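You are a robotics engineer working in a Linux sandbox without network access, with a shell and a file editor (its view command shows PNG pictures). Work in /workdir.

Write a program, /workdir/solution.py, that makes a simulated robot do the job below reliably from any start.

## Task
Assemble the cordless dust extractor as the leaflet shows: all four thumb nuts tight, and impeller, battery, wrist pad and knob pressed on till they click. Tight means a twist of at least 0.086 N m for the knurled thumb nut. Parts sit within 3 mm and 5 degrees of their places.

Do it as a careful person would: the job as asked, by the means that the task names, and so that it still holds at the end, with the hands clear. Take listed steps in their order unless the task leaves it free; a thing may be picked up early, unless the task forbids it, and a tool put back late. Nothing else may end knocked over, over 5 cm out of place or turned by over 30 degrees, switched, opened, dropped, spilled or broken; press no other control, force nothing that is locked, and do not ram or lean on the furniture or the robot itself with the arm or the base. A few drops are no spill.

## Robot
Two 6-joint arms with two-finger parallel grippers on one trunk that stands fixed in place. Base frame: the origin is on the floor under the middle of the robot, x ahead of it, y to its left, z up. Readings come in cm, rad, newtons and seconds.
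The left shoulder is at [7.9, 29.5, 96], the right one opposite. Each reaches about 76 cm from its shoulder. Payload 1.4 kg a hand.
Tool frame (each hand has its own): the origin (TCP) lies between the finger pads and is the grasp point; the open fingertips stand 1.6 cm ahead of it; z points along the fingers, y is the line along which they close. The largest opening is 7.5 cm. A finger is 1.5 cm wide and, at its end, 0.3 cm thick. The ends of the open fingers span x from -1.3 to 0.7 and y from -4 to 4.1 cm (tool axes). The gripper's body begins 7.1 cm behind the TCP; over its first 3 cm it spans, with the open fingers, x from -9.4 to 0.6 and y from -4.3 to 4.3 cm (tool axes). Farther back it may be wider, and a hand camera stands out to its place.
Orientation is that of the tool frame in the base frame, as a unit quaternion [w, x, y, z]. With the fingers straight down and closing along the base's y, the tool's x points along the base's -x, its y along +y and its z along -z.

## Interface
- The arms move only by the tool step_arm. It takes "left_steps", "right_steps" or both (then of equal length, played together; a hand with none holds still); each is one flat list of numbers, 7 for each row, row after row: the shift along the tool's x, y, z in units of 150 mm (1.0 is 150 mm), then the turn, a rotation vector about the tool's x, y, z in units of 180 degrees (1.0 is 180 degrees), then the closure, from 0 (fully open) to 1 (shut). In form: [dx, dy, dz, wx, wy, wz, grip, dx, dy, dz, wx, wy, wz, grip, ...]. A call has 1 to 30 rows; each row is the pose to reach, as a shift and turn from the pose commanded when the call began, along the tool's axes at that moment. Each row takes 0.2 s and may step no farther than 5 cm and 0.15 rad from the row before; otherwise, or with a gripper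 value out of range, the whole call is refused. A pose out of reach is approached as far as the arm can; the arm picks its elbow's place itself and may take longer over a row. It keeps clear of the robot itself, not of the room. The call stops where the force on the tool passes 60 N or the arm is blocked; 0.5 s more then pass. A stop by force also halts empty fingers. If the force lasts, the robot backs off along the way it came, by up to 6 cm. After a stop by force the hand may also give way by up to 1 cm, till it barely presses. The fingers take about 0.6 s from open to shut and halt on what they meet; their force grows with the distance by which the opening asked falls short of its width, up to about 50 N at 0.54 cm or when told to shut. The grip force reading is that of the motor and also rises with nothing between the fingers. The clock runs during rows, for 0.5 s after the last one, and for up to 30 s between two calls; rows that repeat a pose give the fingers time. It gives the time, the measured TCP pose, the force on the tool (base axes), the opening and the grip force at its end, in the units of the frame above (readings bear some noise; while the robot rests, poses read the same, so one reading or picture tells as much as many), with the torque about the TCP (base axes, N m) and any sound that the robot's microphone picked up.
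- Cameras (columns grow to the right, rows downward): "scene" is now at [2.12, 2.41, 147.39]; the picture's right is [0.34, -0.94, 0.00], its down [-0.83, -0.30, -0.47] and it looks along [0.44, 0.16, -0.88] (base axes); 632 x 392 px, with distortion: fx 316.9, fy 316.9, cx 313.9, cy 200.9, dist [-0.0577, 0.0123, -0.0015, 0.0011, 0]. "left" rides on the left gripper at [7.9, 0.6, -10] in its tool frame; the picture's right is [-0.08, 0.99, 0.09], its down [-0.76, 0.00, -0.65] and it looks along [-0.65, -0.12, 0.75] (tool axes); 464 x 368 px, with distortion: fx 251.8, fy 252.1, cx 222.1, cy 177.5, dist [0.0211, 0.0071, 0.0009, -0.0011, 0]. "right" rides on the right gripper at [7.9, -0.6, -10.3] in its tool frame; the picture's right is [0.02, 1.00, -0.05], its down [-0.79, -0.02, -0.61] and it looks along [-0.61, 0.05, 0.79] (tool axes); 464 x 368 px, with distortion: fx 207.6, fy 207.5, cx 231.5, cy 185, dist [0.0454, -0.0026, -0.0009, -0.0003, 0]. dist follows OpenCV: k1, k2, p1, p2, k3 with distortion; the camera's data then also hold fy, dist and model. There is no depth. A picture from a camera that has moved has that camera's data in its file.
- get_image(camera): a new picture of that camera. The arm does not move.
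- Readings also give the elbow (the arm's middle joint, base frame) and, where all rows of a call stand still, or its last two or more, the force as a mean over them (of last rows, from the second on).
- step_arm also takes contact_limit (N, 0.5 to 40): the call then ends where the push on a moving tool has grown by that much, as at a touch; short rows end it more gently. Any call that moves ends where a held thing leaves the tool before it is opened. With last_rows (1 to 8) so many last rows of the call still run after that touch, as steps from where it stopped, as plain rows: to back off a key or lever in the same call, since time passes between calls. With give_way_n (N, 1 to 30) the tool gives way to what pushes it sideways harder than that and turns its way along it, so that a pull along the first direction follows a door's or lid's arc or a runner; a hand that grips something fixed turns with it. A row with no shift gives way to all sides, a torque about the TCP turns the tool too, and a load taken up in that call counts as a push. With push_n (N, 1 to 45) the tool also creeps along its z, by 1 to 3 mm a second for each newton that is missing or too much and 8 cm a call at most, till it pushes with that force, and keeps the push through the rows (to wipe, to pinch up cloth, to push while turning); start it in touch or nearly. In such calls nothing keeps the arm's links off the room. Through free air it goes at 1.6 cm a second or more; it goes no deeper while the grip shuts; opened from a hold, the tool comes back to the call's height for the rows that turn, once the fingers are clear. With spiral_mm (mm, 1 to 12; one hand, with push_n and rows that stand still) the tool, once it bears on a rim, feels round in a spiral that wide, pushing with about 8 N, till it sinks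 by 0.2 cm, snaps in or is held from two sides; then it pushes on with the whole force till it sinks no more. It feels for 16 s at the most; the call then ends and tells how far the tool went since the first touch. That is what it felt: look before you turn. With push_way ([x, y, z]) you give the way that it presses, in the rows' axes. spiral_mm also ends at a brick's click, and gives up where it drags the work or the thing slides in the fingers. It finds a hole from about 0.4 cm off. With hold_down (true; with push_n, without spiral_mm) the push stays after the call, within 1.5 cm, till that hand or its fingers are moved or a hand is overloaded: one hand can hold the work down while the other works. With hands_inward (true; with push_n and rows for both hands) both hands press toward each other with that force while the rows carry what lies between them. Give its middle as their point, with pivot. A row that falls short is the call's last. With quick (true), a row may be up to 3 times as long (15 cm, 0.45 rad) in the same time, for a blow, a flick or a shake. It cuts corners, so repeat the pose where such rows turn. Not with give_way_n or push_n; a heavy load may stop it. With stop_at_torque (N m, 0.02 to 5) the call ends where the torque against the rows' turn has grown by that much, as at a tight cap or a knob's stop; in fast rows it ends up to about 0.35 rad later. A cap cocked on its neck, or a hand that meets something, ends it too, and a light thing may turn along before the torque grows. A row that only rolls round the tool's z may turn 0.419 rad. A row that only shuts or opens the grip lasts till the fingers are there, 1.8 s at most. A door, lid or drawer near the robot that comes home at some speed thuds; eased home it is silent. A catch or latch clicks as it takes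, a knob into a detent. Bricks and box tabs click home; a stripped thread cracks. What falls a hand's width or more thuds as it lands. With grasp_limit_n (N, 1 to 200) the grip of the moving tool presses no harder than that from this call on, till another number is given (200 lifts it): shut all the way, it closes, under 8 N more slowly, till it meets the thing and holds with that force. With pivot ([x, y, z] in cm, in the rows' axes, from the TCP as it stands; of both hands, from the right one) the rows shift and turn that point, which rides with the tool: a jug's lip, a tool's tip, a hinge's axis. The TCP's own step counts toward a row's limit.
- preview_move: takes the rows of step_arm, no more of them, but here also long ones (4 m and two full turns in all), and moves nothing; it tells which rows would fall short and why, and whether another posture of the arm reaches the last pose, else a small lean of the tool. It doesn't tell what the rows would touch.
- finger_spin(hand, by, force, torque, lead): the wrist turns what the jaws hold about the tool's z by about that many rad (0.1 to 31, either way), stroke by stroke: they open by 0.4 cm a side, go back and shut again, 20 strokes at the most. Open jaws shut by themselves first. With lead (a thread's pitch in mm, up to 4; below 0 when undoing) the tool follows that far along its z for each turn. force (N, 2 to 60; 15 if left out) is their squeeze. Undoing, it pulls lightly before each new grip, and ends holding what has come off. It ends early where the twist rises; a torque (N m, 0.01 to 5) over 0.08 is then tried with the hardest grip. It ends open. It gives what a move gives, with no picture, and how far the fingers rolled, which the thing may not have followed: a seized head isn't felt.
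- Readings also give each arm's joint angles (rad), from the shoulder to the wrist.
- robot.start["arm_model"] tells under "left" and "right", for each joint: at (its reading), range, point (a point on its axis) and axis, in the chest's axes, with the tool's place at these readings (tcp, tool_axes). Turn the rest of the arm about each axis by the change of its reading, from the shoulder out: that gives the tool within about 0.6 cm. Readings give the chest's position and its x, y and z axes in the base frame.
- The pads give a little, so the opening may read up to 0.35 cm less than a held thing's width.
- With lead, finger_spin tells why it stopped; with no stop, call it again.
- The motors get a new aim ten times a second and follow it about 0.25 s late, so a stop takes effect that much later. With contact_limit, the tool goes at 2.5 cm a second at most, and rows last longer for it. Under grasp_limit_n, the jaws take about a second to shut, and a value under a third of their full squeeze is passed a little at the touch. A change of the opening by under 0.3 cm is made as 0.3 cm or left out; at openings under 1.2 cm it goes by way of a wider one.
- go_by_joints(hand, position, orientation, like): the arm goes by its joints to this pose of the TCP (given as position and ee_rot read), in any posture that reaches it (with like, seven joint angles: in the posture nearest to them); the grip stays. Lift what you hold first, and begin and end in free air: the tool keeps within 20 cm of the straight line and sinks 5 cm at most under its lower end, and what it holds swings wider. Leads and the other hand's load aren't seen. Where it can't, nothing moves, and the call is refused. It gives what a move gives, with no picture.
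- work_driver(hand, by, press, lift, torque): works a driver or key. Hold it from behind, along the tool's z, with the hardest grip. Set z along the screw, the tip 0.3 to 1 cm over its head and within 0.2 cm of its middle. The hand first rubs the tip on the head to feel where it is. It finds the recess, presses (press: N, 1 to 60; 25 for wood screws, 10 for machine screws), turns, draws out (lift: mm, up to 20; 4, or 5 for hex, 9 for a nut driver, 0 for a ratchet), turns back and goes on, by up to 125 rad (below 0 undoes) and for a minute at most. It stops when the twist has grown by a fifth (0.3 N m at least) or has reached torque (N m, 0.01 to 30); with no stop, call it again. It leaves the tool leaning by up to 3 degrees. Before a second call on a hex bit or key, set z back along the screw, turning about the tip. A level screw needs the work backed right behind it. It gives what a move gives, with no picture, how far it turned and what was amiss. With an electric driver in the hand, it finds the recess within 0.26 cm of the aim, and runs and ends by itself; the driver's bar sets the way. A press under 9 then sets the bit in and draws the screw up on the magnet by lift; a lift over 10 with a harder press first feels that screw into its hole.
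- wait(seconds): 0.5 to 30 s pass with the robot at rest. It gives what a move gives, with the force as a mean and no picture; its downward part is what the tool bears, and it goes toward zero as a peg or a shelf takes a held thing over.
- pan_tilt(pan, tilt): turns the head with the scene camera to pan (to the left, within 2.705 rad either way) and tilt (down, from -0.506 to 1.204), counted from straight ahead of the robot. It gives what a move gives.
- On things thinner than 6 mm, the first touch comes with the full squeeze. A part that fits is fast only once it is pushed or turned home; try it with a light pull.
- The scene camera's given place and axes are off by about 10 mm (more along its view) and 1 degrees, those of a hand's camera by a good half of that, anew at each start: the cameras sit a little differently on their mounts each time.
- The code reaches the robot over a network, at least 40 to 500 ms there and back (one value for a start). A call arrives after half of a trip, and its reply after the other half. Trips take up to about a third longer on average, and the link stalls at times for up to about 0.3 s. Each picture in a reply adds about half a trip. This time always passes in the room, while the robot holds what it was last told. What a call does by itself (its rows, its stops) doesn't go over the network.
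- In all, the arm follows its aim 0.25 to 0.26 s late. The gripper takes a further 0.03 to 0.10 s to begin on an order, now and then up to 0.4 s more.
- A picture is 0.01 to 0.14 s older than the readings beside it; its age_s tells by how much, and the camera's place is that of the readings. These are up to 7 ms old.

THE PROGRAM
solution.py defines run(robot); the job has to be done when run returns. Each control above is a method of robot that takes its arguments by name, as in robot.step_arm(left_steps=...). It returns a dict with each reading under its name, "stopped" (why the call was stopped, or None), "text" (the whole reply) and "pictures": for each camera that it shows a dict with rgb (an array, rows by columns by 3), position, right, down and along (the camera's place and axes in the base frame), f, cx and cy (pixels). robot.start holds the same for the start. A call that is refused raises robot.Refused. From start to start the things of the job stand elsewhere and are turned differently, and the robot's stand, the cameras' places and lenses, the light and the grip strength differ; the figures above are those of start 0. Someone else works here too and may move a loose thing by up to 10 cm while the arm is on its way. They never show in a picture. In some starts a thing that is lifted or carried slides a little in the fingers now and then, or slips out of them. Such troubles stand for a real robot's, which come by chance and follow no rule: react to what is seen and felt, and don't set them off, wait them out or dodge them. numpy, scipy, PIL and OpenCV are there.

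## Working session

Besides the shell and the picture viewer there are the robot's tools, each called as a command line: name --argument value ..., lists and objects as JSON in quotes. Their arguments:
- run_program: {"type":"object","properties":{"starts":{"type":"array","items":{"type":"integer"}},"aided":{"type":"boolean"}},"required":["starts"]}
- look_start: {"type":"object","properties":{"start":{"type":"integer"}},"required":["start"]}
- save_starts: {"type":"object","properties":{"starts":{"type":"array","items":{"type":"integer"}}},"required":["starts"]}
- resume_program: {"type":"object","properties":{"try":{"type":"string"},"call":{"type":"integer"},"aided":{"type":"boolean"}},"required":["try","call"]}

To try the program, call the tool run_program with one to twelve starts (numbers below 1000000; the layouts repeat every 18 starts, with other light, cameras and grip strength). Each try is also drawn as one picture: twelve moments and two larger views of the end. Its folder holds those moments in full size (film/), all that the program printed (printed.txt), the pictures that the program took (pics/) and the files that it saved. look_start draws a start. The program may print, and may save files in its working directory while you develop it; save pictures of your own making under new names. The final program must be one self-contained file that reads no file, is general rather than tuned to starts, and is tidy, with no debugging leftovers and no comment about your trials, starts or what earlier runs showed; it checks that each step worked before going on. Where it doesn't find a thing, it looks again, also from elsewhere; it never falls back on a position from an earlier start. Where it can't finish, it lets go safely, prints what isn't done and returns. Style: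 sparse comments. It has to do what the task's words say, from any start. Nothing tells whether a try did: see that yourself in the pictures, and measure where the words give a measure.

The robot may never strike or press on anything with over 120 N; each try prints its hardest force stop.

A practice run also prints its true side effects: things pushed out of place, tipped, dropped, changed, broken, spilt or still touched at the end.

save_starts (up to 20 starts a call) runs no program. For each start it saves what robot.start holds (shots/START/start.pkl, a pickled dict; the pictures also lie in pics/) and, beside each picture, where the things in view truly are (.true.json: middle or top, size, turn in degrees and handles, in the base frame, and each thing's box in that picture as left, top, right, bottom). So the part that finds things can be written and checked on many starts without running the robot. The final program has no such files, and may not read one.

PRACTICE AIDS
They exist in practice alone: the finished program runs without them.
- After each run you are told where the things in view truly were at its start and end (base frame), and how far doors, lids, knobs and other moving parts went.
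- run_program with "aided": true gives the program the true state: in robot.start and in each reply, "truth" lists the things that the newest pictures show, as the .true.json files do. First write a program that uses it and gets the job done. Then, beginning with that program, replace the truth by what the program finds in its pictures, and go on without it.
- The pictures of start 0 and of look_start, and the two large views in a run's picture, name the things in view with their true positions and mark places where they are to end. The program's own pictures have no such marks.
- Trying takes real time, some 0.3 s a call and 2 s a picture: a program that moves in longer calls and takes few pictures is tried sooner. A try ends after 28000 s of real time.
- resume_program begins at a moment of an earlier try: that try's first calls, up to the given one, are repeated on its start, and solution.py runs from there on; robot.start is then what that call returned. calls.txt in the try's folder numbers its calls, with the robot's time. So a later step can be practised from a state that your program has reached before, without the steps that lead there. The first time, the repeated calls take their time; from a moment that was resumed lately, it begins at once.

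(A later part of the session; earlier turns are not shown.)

```bash
cd /workdir; for s in 127 128 129 131 133 135 136 138 140; do echo "== $s"; grep -h "FINAL" runs/036_start$s/out.txt | cut -c1-900; done; cat src/i_job.py
```

```text
== 127
2021.1 FINAL mper(-0.3 72.1 -0.0 mm y-137 t0) mper(-0.3 0.6 -0.0 mm y-137 t0) mper(-71.8 72.1 -0.0 mm y-137 t0) mper(-71.8 0.6 -0.0 mm y-137 t0) rame(-0.5 -0.0 -0.3 mm y-180 t0) ller(-0.5 -0.0 -1.3 mm y35 t0)  nut(-0.1 0.1 -4.0 mm y149 t0)  nut(-0.6 -71.1 -4.0 mm y-141 t0)  nut(-0.3 0.6 -4.0 mm y1 t0)  nut(-0.6 0.4 -4.0 mm y-141 t0) tery  pad(0.1 0.6 -0.0 mm y-1 t0) knob(0.1 -0.2 -0.0 mm y-116 t0) hood(0.5 1.0 -0.0 mm y90 t0) lter(-0.5 1.0 -0.0 mm y0 t0) ille(0.5 1.0 -1.0 mm y-90 t0) real 4813
== 128
2697.6 FINAL mper mper mper mper rame ller  nut  nut  nut  nut tery  pad(0.1 -0.2 1.0 mm y-180 t0) knob(-0.5 0.3 1.0 mm y83 t0) hood(-0.7 0.4 0.0 mm y0 t0) lter(0.2 -0.0 0.0 mm y-179 t0) ille(-0.4 1.3 -1.0 mm y90 t0) real 6304
== 129
2318.1 FINAL mper(70.9 0.4 0.0 mm y41 t0) mper(70.9 -71.1 0.0 mm y41 t0) mper(-0.6 0.4 0.0 mm y41 t0) mper(-0.6 -71.1 0.0 mm y41 t0) rame(0.5 0.0 -0.3 mm y-90 t0) ller(0.5 0.0 -0.3 mm y-135 t0)  nut(-0.1 0.1 -4.0 mm y79 t0)  nut(0.4 -71.1 -4.0 mm y-140 t0)  nut(-0.1 -71.4 -4.0 mm y79 t0)  nut(0.4 0.4 -4.0 mm y-140 t0) tery  pad(0.1 -0.4 1.0 mm y-180 t0) knob hood(-0.5 1.0 0.0 mm y0 t0) lter(-0.5 1.0 0.0 mm y-180 t0) ille(-1.5 1.0 -1.0 mm y90 t0) real 5190
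== 131
2441.7 FINAL mper(72.2 0.2 -0.0 mm y-76 t0) mper(72.2 -71.3 -0.0 mm y-76 t0) mper(0.7 0.2 -0.0 mm y-76 t0) mper(0.7 -71.3 -0.0 mm y-76 t0) rame(0.8 0.0 -0.3 mm y-90 t0) ller(-0.2 0.1 -0.3 mm y169 t0)  nut(-0.0 0.2 -4.0 mm y63 t0)  nut(-0.4 -0.1 -4.0 mm y-92 t0)  nut(-0.0 -0.1 -4.0 mm y28 t0)  nut(-0.3 0.3 -4.0 mm y137 t0) tery  pad(-0.4 0.3 -0.0 mm y-1 t0) knob hood(-0.2 0.1 -0.0 mm y180 t0) lter(-1.1 1.1 -0.0 mm y180 t0) ille(-1.1 1.1 -1.0 mm y0 t0) real 4962
== 133
2151.0 FINAL mper(-0.4 71.5 -0.0 mm y128 t0) mper(-0.4 0.0 -0.0 mm y128 t0) mper(-71.9 71.5 -0.0 mm y128 t0) mper(-71.9 0.0 -0.0 mm y128 t0) rame(0.1 1.0 -0.3 mm y90 t0) ller(0.1 1.0 -0.3 mm y117 t0)  nut(0.1 0.5 -4.0 mm y-49 t0)  nut(0.1 0.5 -4.0 mm y-162 t0)  nut(-0.4 0.0 -4.0 mm y-21 t0)  nut(0.6 0.0 -4.0 mm y-84 t0) tery  pad(0.1 0.3 -0.0 mm y-180 t0) knob(0.2 0.6 -0.0 mm y14 t0) hood(0.1 0.0 -0.0 mm y-90 t0) lter(0.1 0.0 -0.0 mm y0 t0) ille(-0.9 1.0 -1.0 mm y0 t0) real 5037
== 135
2125.4 FINAL mper(0.3 72.4 0.0 mm y-25 t0) mper(0.3 0.9 0.0 mm y-25 t0) mper(-71.2 72.4 0.0 mm y-25 t0) mper(-71.2 0.9 0.0 mm y-25 t0) rame(0.1 1.1 -1.3 mm y-180 t0) ller(0.2 0.1 -1.3 mm y-116 t0)  nut(0.3 0.3 -5.0 mm y128 t0)  nut(0.0 -0.1 -5.0 mm y110 t0)  nut(0.4 -0.1 -5.0 mm y101 t0)  nut(0.0 0.2 -4.0 mm y-83 t0) tery  pad(0.2 0.5 0.0 mm y-180 t0) knob(-0.6 0.0 0.0 mm y80 t0) hood(0.2 0.1 0.0 mm y-90 t0) lter(0.1 1.1 0.0 mm y0 t0) ille(1.2 -0.9 -1.0 mm y-90 t0) real 5481
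== 136
2220.0 FINAL mper(70.8 -1.0 -0.0 mm y-97 t0) mper(70.8 -72.5 -0.0 mm y-97 t0) mper(-0.7 -1.0 -0.0 mm y-97 t0) mper(-0.7 -72.5 -0.0 mm y-97 t0) rame(-0.4 -0.8 -0.3 mm y-180 t0) ller(-0.4 -0.8 -0.3 mm y24 t0)  nut(70.9 0.0 -4.0 mm y64 t0)  nut(-0.1 -0.1 -4.0 mm y11 t0)  nut(71.4 -0.1 -4.0 mm y11 t0)  nut(-0.6 0.0 -4.0 mm y64 t0) tery  pad(-0.6 -0.2 -0.0 mm y-1 t0) knob(-0.2 -0.1 -0.0 mm y77 t0) hood(0.6 -0.9 -0.0 mm y90 t0) lter(1.5 -2.0 -0.0 mm y-180 t0) ille(0.6 -0.9 -1.0 mm y-180 t0) real 5371
== 138
2281.8 FINAL mper mper mper mper rame(-1.0 0.0 -0.3 mm y-90 t0) ller(-1.0 0.0 -0.3 mm y-78 t0)  nut(-0.3 -0.2 -4.0 mm y124 t0)  nut(-0.8 0.3 -4.0 mm y144 t0)  nut(-0.2 0.3 -4.0 mm y20 t0)  nut(-0.8 -0.2 -4.0 mm y76 t0) tery  pad(-0.0 -0.0 -0.0 mm y180 t0) knob(0.0 -0.0 -0.0 mm y-17 t0) hood(-1.0 0.0 -0.0 mm y0 t0) lter(0.0 -1.0 -0.0 mm y180 t0) ille(-1.0 -1.0 -1.0 mm y0 t0) real 5044
== 140
2192.4 FINAL mper(1.0 72.0 0.0 mm y12 t0) mper(1.0 0.5 0.0 mm y12 t0) mper(-70.5 72.0 0.0 mm y12 t0) mper(-70.5 0.5 0.0 mm y12 t0) rame(0.3 0.1 -0.3 mm y-180 t0) ller(0.3 0.1 -0.3 mm y-175 t0)  nut(0.8 0.8 -4.0 mm y22 t0)  nut(0.8 0.3 -4.0 mm y-135 t0)  nut(1.0 0.5 -4.0 mm y-27 t0)  nut(0.6 0.5 -4.0 mm y54 t0) tery  pad(0.6 0.5 0.0 mm y-180 t0) knob(-0.2 -0.2 -0.0 mm y177 t0) hood(1.3 -0.0 0.0 mm y0 t0) lter(1.2 -1.0 0.0 mm y0 t0) ille(0.4 1.1 -1.0 mm y-180 t0) real 5199

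# ---------------------------------------------------------------- the job

@dataclasses.dataclass
class Step:
    """A part comes down from rise above its seat, meets its guide at entry, and is in it once lower than inside.
    It is lined up by the fitted things of the kinds in base. plug is 1 for a square part that goes into
    its guide, and -1 for one that goes over it; a snug one is brought in over a corner from the start."""
    kind: Kind
    seat: np.ndarray
    rise: float
    entry: float
    inside: float
    base: tuple = FIRM
    clicks: bool = False
    plug: int = 0
    snug: bool = False


STEPS = [*(Step(DAMPER, shift(*at, PLATE), 5.5, 4.05, 3.6) for at in STUDS),
         Step(FRAME, shift(*FAN, 2.93), 4.5, 3.02, 2.55),
         Step(IMPELLER, shift(*FAN, 3.43), 3.5, 1.95, 1.4, (FRAME,), clicks=True),
         *(Step(NUT, shift(*STUDS[k], 5.8), 2.0, 0.23, 0.155, (*FIRM, FRAME)) for k in (0, 3, 1, 2)),
         Step(BATTERY, shift(*BAY, DECK), 3.0, 1.1, 1.3, clicks=True, plug=1),
         Step(PAD, shift(*BAY, DECK), 3.6, 1.1, 0.6, clicks=True, plug=-1, snug=True),
         Step(KNOB, shift(*SHAFT, 1.6), 2.8, 1.0, 0.65, clicks=True),
         Step(HOOD, shift(*FAN, DECK), 6.5, 0.5, 0.2, (*FIRM, FRAME), plug=-1),
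         Step(FILTER, shift(*FAN, 7.4), 4.2, 2.4, 1.9, plug=1),
         Step(GRILLE, shift(*FAN, 9.3), 2.5, 0.5, 0.15, plug=1, snug=True)]
PECKS = 0.1 * np.array([(0, 0), (0, 0), (1.2, 0), (-1.2, 0), (2.5, 0), (-2.5, 0), (0, 1), (0, -1)])
CORNERS = (-1, 1), (1, 1), (-1, -1), (1, -1)
EASY, RETRIES = 9, 10
NUT_TURNS, NUT_OPENING, TIGHT = 6.4, 3.2, 0.14


class Job(Hands):
    def get_ready(self):
        for arm in self.arms:
            arm.follow(arm.sweep(arm.q, arm.cal.joints(self.rest(arm.side))))
        for pan in (0, 0.25, -0.25):
            with contextlib.suppress(Trouble):
                view = self.take_bearings(pan)
                self.find([view], CHASSIS)
            if self.things:
                break
        else:
            raise Trouble("the chassis is not in sight")
        self.chassis = self.things[0]
        self.chassis.T, self.chassis.seat = slide_to(flat(self.chassis.T), self.level, view.T[:3, 3]), np.eye(4)
        for kind in (IMPELLER, FRAME, PAD, HOOD, FILTER, GRILLE, BATTERY):
            self.find([view], kind)
        views = []
        for arm in self.arms[::-1]:
            views += self.calibrate(arm)
            self.arms[0].cal.x[:6] = gap(arm.cal.base @ shift(*shoulder(1)), shift(*shoulder(1)))
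            self.sight_shelf(view)
            DEV["tag"] = "survey"  #dev
            slants = [(0, -20, 0), (0, -35, 0), (0, 0, 0), (0, 15, 0), (60, -20, 0), (-60, -20, 0), (0, 30, 0), (0, 50, 0)]
            views += filter(None, (self.peer(arm, apply(self.board.T, [-10, y * arm.side, 1]), 24, slants, 1.6) for y in (4, 20, 36)))
        self.find_small(views, [DAMPER, NUT, KNOB])

    def take_stock(self):
        """Checks from the head that the large things are still where they were."""
        view = self.overview()
        whole = self.assembly((*FIRM, FRAME, IMPELLER))[1]
        for thing in [self.chassis] + [t for t in self.things if t.seat is None and t.grip is None and not t.kind.small]:
            kind = dataclasses.replace(CHASSIS, shape=whole) if thing is self.chassis else thing.kind
            known = self.things
            self.things = [t for t in known if t is not thing and (t.seat is None or thing is not self.chassis)]
            fit = Fit(view, kind.shape, thing.T, spread(0.5, 0.05, 0.3, 3), self.in_the_way(view, thing.middle), (3, 2, 2))
            say("  stock", kind.name, fit.share, fit.count, showgap(gap(fit.T, thing.T)))  #dev
            if fit.share < 0.65:
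                fit = self.find_large(view, kind, thing.T[:3, 3] + lattice((-6, 6, 2), (-6, 6, 2), (0, 0, 1)))
            if not fit and thing is self.chassis:
                fit = self.find_large(view, kind, thing.T[:3, 3] + lattice((-12, 12, 3), (-24, 24, 5), (0, 0, 1)))
            self.things = known
            if fit and (norm(gap(fit.T, thing.T)[:2]) > 0.5 or abs(gap(fit.T, thing.T)[5]) > 3 * DEG):
                thing.T = fit.T
        self.move_chassis(pose(rot_z(yaw_of(self.chassis.T)), (*self.chassis.T[:2, 3], self.level)))

    def recover(self):
        """After trouble: gets the hand clear and empty, and looks at how things now lie."""
        arm = self.active
        if arm:
            self.spoiled.append(arm.bound_for)
            if arm.hemmed_in:
                arm.back_off()
            arm.relax()
            if arm.held and (self.clicked or not arm.held.fills(arm.width) or self.caught(arm)):
                self.lose(arm.held, arm.tool[:3, 3])
                arm.held = None
            if not arm.held:
                arm.grip(min(max(arm.width + 0.8, arm.opening), 7.5))
            if arm.tool[2, 3] < self.level + 14:
                arm.rise(5.5)
        self.take_stock()
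        if arm and arm.held:
            self.put_aside(arm)

    def fetch(self, step):
        """Gives the arm once it holds the step's part as the seat needs it; None after a move that only prepares that."""
        kind = step.kind
        if self.missing(kind):
            self.seek(kind, self.last_seen.get(kind))
        if not self.loose(kind):
            raise Trouble(f"no {kind.name} is to be seen")
        if kind in (FILTER, GRILLE) and remoteness(self.loose(kind)[0].T) > 3 and self.rake(self.loose(kind)[0]):
            return None
        strays = [part for part in self.loose(kind) if (abs(apply(inv(self.chassis.T), part.middle)[:2]) < CHASSIS.size[:2]).all()]
        parts = sorted(strays or self.loose(kind), key=lambda part: (part.tries, part.kind.small and tilt_of(part.T) > 0.3))
        upright = [part for part in parts if not kind.small or tilt_of(part.T) < 0.3]
        puts = self.holds(parts[0], self.chassis.T @ step.seat, step.rise)
        if not puts:
            raise Trouble(f"the seat of the {kind.name} is out of reach")
        strain, arm, hold, tool, part = min(((*self.carry(self.holds(part, part.T, ways=puts), puts), part) for part in upright),
                                            key=lambda plan: plan[0] + 3 * plan[4].tries, default=[np.inf] * 5)
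        say("plan", strain, min(p[0] for p in puts.values()))  #dev
        part = parts[0] if strain == np.inf else part
        part.tries += 1
        if strain < np.inf:
            if strain < EASY or not self.relay(part, puts, strain - 4):
                if not self.pick(arm, part, hold, tool):
                    raise Trouble(f"the fingers hold only the top of the {kind.name}")
                return arm
        else:
            self.make_handy(part, puts, part in upright)
        part.tries -= 1
        return None

    def make_handy(self, part, puts, upright):
        """Rights a part, moves it out, or moves a neighbour away from it; with less room to spare if need be."""
        try:
            for self.daring in (0, 0.15, 0.3, 0.5):
                if self.relay(part, puts) if upright else self.stand_up(part):
                    return
                if upright and any(self.relay(thing, {}) for thing in self.hindrances(part)):
                    return
            raise Trouble(f"the {part.kind.name} cannot be got at")
        finally:
            self.daring = 0

    def insert(self, arm, step):
        """Brings the held part into its guide and down; gives its seat, turned to suit."""
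        part, gauged = arm.held, None
        seat = step.seat @ self.turned_to_suit(arm, self.chassis.T @ step.seat, step.rise)
        self.peek(arm, shift(z=step.rise) @ self.chassis.T @ seat @ inv(part.grip), step.base)
        self.travel(arm, shift(z=step.rise) @ self.chassis.T @ seat @ inv(part.grip))

        def sight(slant):
            view = self.look(arm)
            self.sight_held(view, part)
            self.sight_base(view, step.base)
            return shift(z=step.entry) @ self.chassis.T @ seat @ slant @ inv(part.grip)

        def depth():
            return arm.height(self.chassis.T @ seat @ inv(part.grip), part.grip[:3, 3])

        inward = apply(inv(self.chassis.T @ seat), shoulder(arm.side))[:2]
        corners = sorted(CORNERS, key=lambda corner: -inward @ corner)
        for attempt, offset in enumerate(PECKS):
            if part.kind is NUT and (attempt % 3 == 0 or norm(gap(part.grip, gauged)[:3]) > 0.1):
                gauged, offset = self.gauge(arm, shift(z=step.entry) @ seat, sight), 0 * offset
                if self.stands_pull(arm, seat, False) and self.start_nut(arm, seat):
                    return seat
            turn = (attempt + step.snug) % 4
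            if step.plug and turn:
                self.slide_in(arm, step, seat, sight, np.multiply(corners[turn // 3], 0.33 if attempt else 0.26))
            else:
                aside = rot_z(yaw_of(inv(part.grip) @ pose(FINGERS_DOWN))) @ (*offset * (not step.plug), 0)
                self.peck(arm, step, functools.partial(sight, shift(*aside)))
            if part.kind.small:
                say("  blind", showgap(gap(inv(self.chassis.T) @ arm.tool @ part.grip, seat)))  #dev
                sight(shift())
            say("PECK", attempt, "height", depth(), showgap(gap(inv(self.chassis.T) @ arm.tool @ part.grip, seat)), dev_where(self, arm, seat))  #dev
            if depth() < step.inside + 0.04 * min(step.entry, 0.5) * attempt or self.clicked and step.clicks:
                if step.entry > 1.2:
                    arm.lower(self.chassis.T @ seat @ inv(part.grip), part.grip[:3, 3])
                if part.kind is not NUT or self.start_nut(arm, seat):
                    return seat
            elif part.kind is NUT and self.stands_pull(arm, seat, False) and self.start_nut(arm, seat):
                return seat
            arm.undip(1 if part.kind is NUT else 1.7)
        raise Trouble(f"the {part.kind.name} does not go into its place")

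    def peck(self, arm, step, sight):
        """Dips the held part onto the mouth of its guide, and a little farther."""
        goal = self.line_up(arm, sight, arm.held.grip[:3, 3], 0.05)
        point = arm.held.grip[:3, 3]
        arm.dip(goal, point, 2)
        if step.entry < 1:
            arm.dip(shift(z=-min(step.entry + 0.05, 0.45)) @ goal, point, 3)
        else:
            arm.lower(shift(z=-1) @ goal, point)

    def gauge(self, arm, top, sight):
        """Rests a nut off centre on the top of its stud; the touch tells how far from the camera it is held. Gives its grip."""
        nut = arm.held
        goal = self.line_up(arm, functools.partial(sight, shift(*0.36 * nut.grip[1, :3])), nut.grip[:3, 3], 0.07)
        arm.dip(shift(z=-0.2) @ goal, nut.grip[:3, 3], 2)
        sight(shift())
        height = (self.chassis.T @ top)[2, 3]
        say("GAUGE", showgap(gap(inv(self.chassis.T) @ nut.T, top)), showgap(gap(inv(self.chassis.T) @ slide_to(nut.T, height, (arm.tool @ arm.cal.mount)[:3, 3]), top)), true_rel("nut", top), (inv(self.chassis.T) @ arm.tool)[:3, 0])  #dev
        if abs(nut.T[2, 3] - height) < 0.35:
            nut.grip = inv(arm.tool) @ slide_to(nut.T, height, (arm.tool @ arm.cal.mount)[:3, 3])
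        return nut.grip

    def slide_in(self, arm, step, seat, sight, corner):
        """Dips one corner of a square part beside its guide, slides it up against the guide, and levels the part."""
        part = arm.held
        aside = -step.plug * np.r_[corner, 0]
        tilt = pose(rot(0.2 * np.cross(UP, np.r_[np.sign(corner) / part.kind.size[:2], 0])))
        goal = self.line_up(arm, functools.partial(sight, shift(*aside + 0.2 * UP) @ tilt), part.grip[:3, 3], 0.06)
        point, push = part.grip[:3, 3], (self.chassis.T @ seat)[:3, :3] @ unit(-aside)
        arm.dip(shift(z=-0.2) @ goal, point, 2)
        for T, force in ((shift(*-0.1 * (np.sign(aside) + UP)) @ tilt, 3), (shift(z=-0.3), 2), (shift(z=-min(step.entry, 1)), 0)):
            say("  slide", showgap(gap(inv(self.chassis.T @ seat) @ arm.tool @ part.grip, shift(z=step.entry))), aside)  #dev
            tool = shift(z=step.entry) @ self.chassis.T @ seat @ T @ inv(part.grip)
            arm.follow(arm.line(tool, 0.25), extra=arm.bearing(force * push - (3 - force / 2) * UP, point))

    def press(self, arm, point, home):
        """Bears down ever harder, easing off in between, till something clicks or the tool point is far off the height home."""
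        aim, push = arm.aim, arm.bearing(-UP, point)
        with contextlib.suppress(Trouble):
            for force in (20, 33, 44, 54):
                ramp = [*range(0, force - 5, 5), force - 4, force - 2]
                arm.play([aim + newtons * push for newtons in (*ramp[1:], force, *ramp[::-1])])
                say("  press", force, apply(arm.tool, point)[2] - home, (self.look(arm), [true_rel(k, s.seat) for s in STEPS for k in [s.kind.name] if k in DEV["tag"]])[1] if DEV["truth"] and force > 40 else "")  #dev
                if self.clicked or not -0.6 < apply(arm.tool, point)[2] - home < (0.8 if force < 30 else 0.5):
                    break
        arm.relax()

    def press_with_tips(self, part):
        takes = self.holds(part, part.T)
        _, arm, _, tool = self.carry(takes, takes)
        if arm is None:
            raise Trouble(f"the {part.kind.name} cannot be got at")
        tool = shift(z=part.kind.size[2] - part.kind.floor) @ tool
        say("TIPS", arm.hand, np.arccos(-tool[2, 2]) / DEG)  #dev

        def sight():
            self.sight_base(self.look(arm))
            return shift(z=1) @ part.T @ tool

        self.travel(arm, shift(z=3) @ part.T @ tool, 0.7 if part.kind.small else 0.3)
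        self.line_up(arm, sight, TIPS, 0.1)
        arm.lower(part.T @ tool, TIPS)
        self.press(arm, TIPS, apply(part.T @ tool, TIPS)[2])
        arm.rise(3.5)
        if not self.clicked:
            raise Trouble(f"the {part.kind.name} did not click")

    def seen_in_seat(self, part, view):
        kind = part.kind
        prior = spread(0.5, 0.02, 0.3, 0.1) if kind.small else spread(0.5, 0.05, 2, 4)
        with contextlib.suppress(Trouble):
            self.sight_base(view)
        others = self.in_the_way(view, part.middle, part)
        fit = search(view, kind.shape, [part.T], prior, others, 10, 2, (4, 3, 2))
        if fit and not kind.small:
            fit = refine(view, kind.shape, fit, prior, others, part.T)
        say("CONFIRM", view.n, kind.name, fit and (round(float(fit.share), 2), int(fit.count), round(float(off_line(part.middle, fit.eye, Thing(kind, fit.T).middle)), 2), round(float(norm(gap(fit.T, part.T)[3:5]) / DEG), 1)), true_rel(kind.name, part.seat)); dev_fit(view, kind, fit)  #dev
        return bool(fit and fit.share > 0.55 and fit.count > 25 and norm(gap(fit.T, part.T)[3:5]) < 3 * DEG
                    and off_line(part.middle, fit.eye, Thing(kind, fit.T).middle) < 0.28)

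    def sits(self, part, arm=None):
        """Checks by eye that a part sits in its seat, first with the arm that let go of it; else counts it as loose or lost."""
        views = [self.look(arm)] if arm else []
        if views and self.seen_in_seat(part, views[0]):
            return True
        more = self.glance(part.middle)
        if any(self.seen_in_seat(part, view) for view in more):
            return True
        fit = None if part.kind.small else max(filter(None, (self.askew(part, view) for view in views + more)), key=merit, default=None)
        say("  askew", fit and (fit.share, fit.count, showgap(gap(fit.T, part.T))))  #dev
        if fit and fit.share > 0.7 and fit.count > 60:
            part.seat, part.T, part.eye = None, fit.T, fit.eye
        else:
            self.lose(part, part.middle)
        return False

    def askew(self, part, view):
        """The best fit of a large part that lies tilted or too high on its seat."""
        shape, prior, others = part.kind.shape, spread(1.5, 1, 10, 10), self.in_the_way(view, part.middle, part)
        guesses = [nudge(part.T, np.r_[0, 0, lift, x, y, 0]) for lift, x, y in lattice((0.5, 2.5, 3), (-0.2, 0.2, 3), (-0.2, 0.2, 3))]
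        fit = search(view, shape, guesses, prior, others, 25, 6)
        return fit and refine(view, shape, fit, prior, others)

    def fit(self, arm, step):
        part = arm.held
        DEV["tag"] = "put " + part.kind.name  #dev
        seat = self.insert(arm, step)
        if step.clicks and not self.clicked:
            arm.play([arm.aim] * 3, 0, grasp_limit_n=200.0)
            self.press(arm, part.grip[:3, 3], (self.chassis.T @ seat)[2, 3])
        self.release(arm, max(step.entry + 1, part.kind.headroom))
        part.seat, part.T = seat, self.chassis.T @ seat
        return part

    def place(self, step):
        """Gives the step's part once it is in its seat. One that was lost over its seat may be in it already."""
        part = next((t for t in self.things if t.kind is step.kind and t.seat is not None
                     and norm(gap(t.seat, step.seat)[:2]) < 1), None)
        if not part and norm((self.last_seen.get(step.kind, np.inf) - (self.chassis.T @ step.seat)[:3, 3])[:2]) < 7:
            if self.missing(step.kind):
                self.things.append(Thing(step.kind, self.chassis.T @ step.seat, seat=step.seat))
                part = self.things[-1] if self.sits(self.things[-1]) else None
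        if not part:
            arm = next(filter(None, (self.fetch(step) for _ in range(5))), None)
            if arm is None:
                raise Trouble(f"the {step.kind.name} cannot be brought to its place")
            part = self.fit(arm, step)
        if not self.sits(part, self.active):
            raise Trouble(f"the {step.kind.name} does not sit in its place")
        if step.clicks and not self.clicked:
            self.press_with_tips(part)
            return self.place(step)
        return part

    def start_nut(self, arm, seat):
        """Gives the nut its first turn, in the grip that brought it; tells whether it then stands a light pull."""
        nut, axis, boxes, path = arm.held, (self.chassis.T @ seat)[:3, 3], self.obstacles(arm), []
        for angle in np.arange(1, 17) * 0.12:
            T = shift(*axis) @ spin(-angle) @ shift(*-axis) @ arm.tool
            q = arm.cal.joints(T, 0.05)
            if q is None or arm.cal.joints(above(T, 3), 0.05) is None or self.clearance(arm, q, NUT_OPENING, boxes, True) < 0.2:
                break
            path.append(q)
        if path:
            arm.follow(path + path[-1:], extra=arm.bearing(-2 * UP, TIPS))
        nut.turned = 0.12 * len(path)
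        say("  started", nut.turned, arm.twist, dev_where(self, arm, seat))  #dev
        return nut.turned < 0.5 or self.stands_pull(arm, seat, True)

    def stands_pull(self, arm, seat, in_doubt):
        """Whether the held nut stays on its stud when the hand lifts a little; if so, the hand comes down again."""
        nut, down = arm.held, arm.tool
        arm.undip(0.7)
        view = self.look(arm)
        with contextlib.suppress(Trouble):
            self.sight_held(view, nut)
        group, shape = self.assembly((*FIRM, FRAME))
        fit = search(view, shape, [self.chassis.T], spread(0.5, 0.3, 1.5, 1.5), self.in_the_way(view, nut.middle, *group), 16)
        say("PULL", view.n, showgap(gap(arm.tool, down)), fit.share, off_line(nut.T[:3, 3], fit.eye, (fit.T @ seat)[:3, 3]), true_rel("nut", seat), [t["tilt"] for t in truth_of("chassis")]); dev_fit(view, CHASSIS, fit)  #dev
        stays = off_line(nut.T[:3, 3], fit.eye, (fit.T @ seat)[:3, 3]) < 0.25 if fit and fit.share > 0.5 else in_doubt
        if stays:
            arm.dip(down, TIPS)
        return stays

    def caught(self, arm):
        """Whether what the hand holds is a nut that has caught on a thread."""
        at = inv(self.chassis.T) @ arm.tool @ arm.held.grip
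        seats = [step.seat for step in STEPS if step.kind is arm.held.kind is NUT and norm(gap(step.seat, at)[:3]) < 1.2]
        return any(self.stands_pull(arm, seat, True) for seat in seats)

    def stroke_plan(self, nut):
        """The arm and pitch that can turn a nut through the widest angle, and the yaws where a stroke begins and ends."""
        axis, plans = nut.T[:3, 3], []
        for arm, pitch in itertools.product(self.arms, PITCHES):
            boxes, yaws = self.obstacles(arm, nut), heading(arm.side, axis) + np.linspace(1.8, -1.8, 37)
            strains = [self.strain(arm, grip_pose(axis, yaw, pitch), NUT_OPENING, boxes, 2) for yaw in yaws]
            for first, last in itertools.combinations(range(len(yaws)), 2):
                if last - first <= 24:
                    cost = np.mean(strains[first:last + 1]) + abs(pitch - 0.2) * 3 + 40 * max(pitch - 0.4, 0) + (arm is not self.active)
                    plans.append((cost + 120 / (last - first), arm, pitch, yaws[first], yaws[last]))
        cost, *plan = min(plans, key=lambda plan: plan[0])
        if cost == np.inf:
            raise Trouble("a thumb nut cannot be got at")
        return plan

    def tighten(self, nut):
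        """Runs a nut down with a grip light enough to slip, then twists it with a firm one till it is tight."""
        arm, pitch, begin, end = self.stroke_plan(nut)
        nut.hold = NUT.holds[0]
        say("TIGHTEN", arm.hand, pitch / DEG, begin - end); DEV["tag"] = "tighten"  #dev

        def at(yaw):
            return grip_pose(nut.T[:3, 3], yaw, pitch)

        def swing(a, b, push=0.0, pace=0.125):
            n = int(abs(b - a) / pace) + 1
            path = [arm.cal.joints(at(a + (b - a) * k / n)) for k in (*range(1, n), n - 0.4, n - 0.1, n)]
            if any(q is None for q in path):
                raise Trouble("the nut has moved out of reach")
            arm.follow(path, extra=arm.bearing(-push * UP, TIPS))

        def sight():
            self.sight_base(self.look(arm), (*FIRM, FRAME))
            return at(begin)

        def pinch(squeeze):
            arm.grip(0, squeeze)
            if not nut.fills(arm.width):
                raise Trouble("the fingers missed a thumb nut")

        def twist():
            """The twist read along a few short, firm strokes."""
            yaw, readings = begin, []
            pinch(40)
            while yaw > max(end + 0.1, begin - 0.7) and sum(r > nut.drag + TIGHT for r in readings) < 2:
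                swing(yaw, yaw - 0.15, 8, 0.05)
                yaw -= 0.15
                readings.append(arm.twist)
                if arm.twist > nut.drag + 1.6 * TIGHT:
                    readings.append(arm.twist)
            arm.grip(NUT_OPENING)
            swing(yaw, begin)
            nut.turned += begin - yaw
            sight()
            say("  TWIST", nut.turned / 2 / np.pi, readings, true_rel("nut", nut.seat))  #dev
            return readings

        self.travel(arm, shift(z=2) @ at(begin), NUT_OPENING)
        arm.glide(sight(), pace=1.0)
        if nut.turned < 3:
            nut.drag = np.clip(np.median(twist()), 0.03, 0.15)
        due, unsteady = NUT_TURNS * 2 * np.pi, False
        for count in itertools.count(1):
            if nut.turned > due:
                if sum(r > nut.drag + TIGHT for r in twist()) >= 2:
                    nut.seat, nut.T = nut.seat @ shift(z=-0.4), nut.T @ shift(z=-0.4)
                    arm.rise(2.5)
                    return
                due = nut.turned + 2
            if nut.turned > 2 * NUT_TURNS * 2 * np.pi:
                nut.turned /= 2
                raise Trouble("a thumb nut does not come tight")
            pinch(12)
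            nut.turned += begin - end
            swing(begin, end, 2)
            unsteady |= norm(gap(arm.tool, at(end))[:3]) > 0.4
            say("  stroke", nut.turned / 2 / np.pi, arm.twist, arm.width, showgap(gap(arm.tool, at(end))))  #dev
            if not nut.fills(arm.width):
                raise Trouble("the fingers slipped off a thumb nut")
            arm.grip(NUT_OPENING)
            swing(end, begin)
            if count % 3 == 0 or nut.turned > due - 5 or unsteady or pitch > 0.4:
                unsteady = norm(gap(at(begin), sight())[:2]) > 0.2

    def persist(self, action, *args):
        """Tries an action again after each trouble, up to a limit."""
        for attempt in itertools.count():
            try:
                if attempt:
                    self.recover()
                return action(*args)
            except (Trouble, self.robot.Refused):
                say("TROUBLE", sys.exc_info()[1])  #dev
                if attempt >= DEV.get("patience", 9): raise  #dev
                if attempt == RETRIES:
                    raise

    def do(self, step):
        self.sounds.clear()
        self.spoiled.clear()
        if step.kind in (DAMPER, FRAME, NUT, BATTERY):
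            self.persist(self.draw_near, step.kind is not DAMPER)
        if step.kind is FRAME:
            for damper in STEPS[:4]:
                self.persist(self.place, damper)
        part = self.persist(self.place, step)
        if step.kind is NUT and DEV.get("loose nuts"): return  #dev
        if step.kind is NUT:
            self.persist(self.tighten, part)
```

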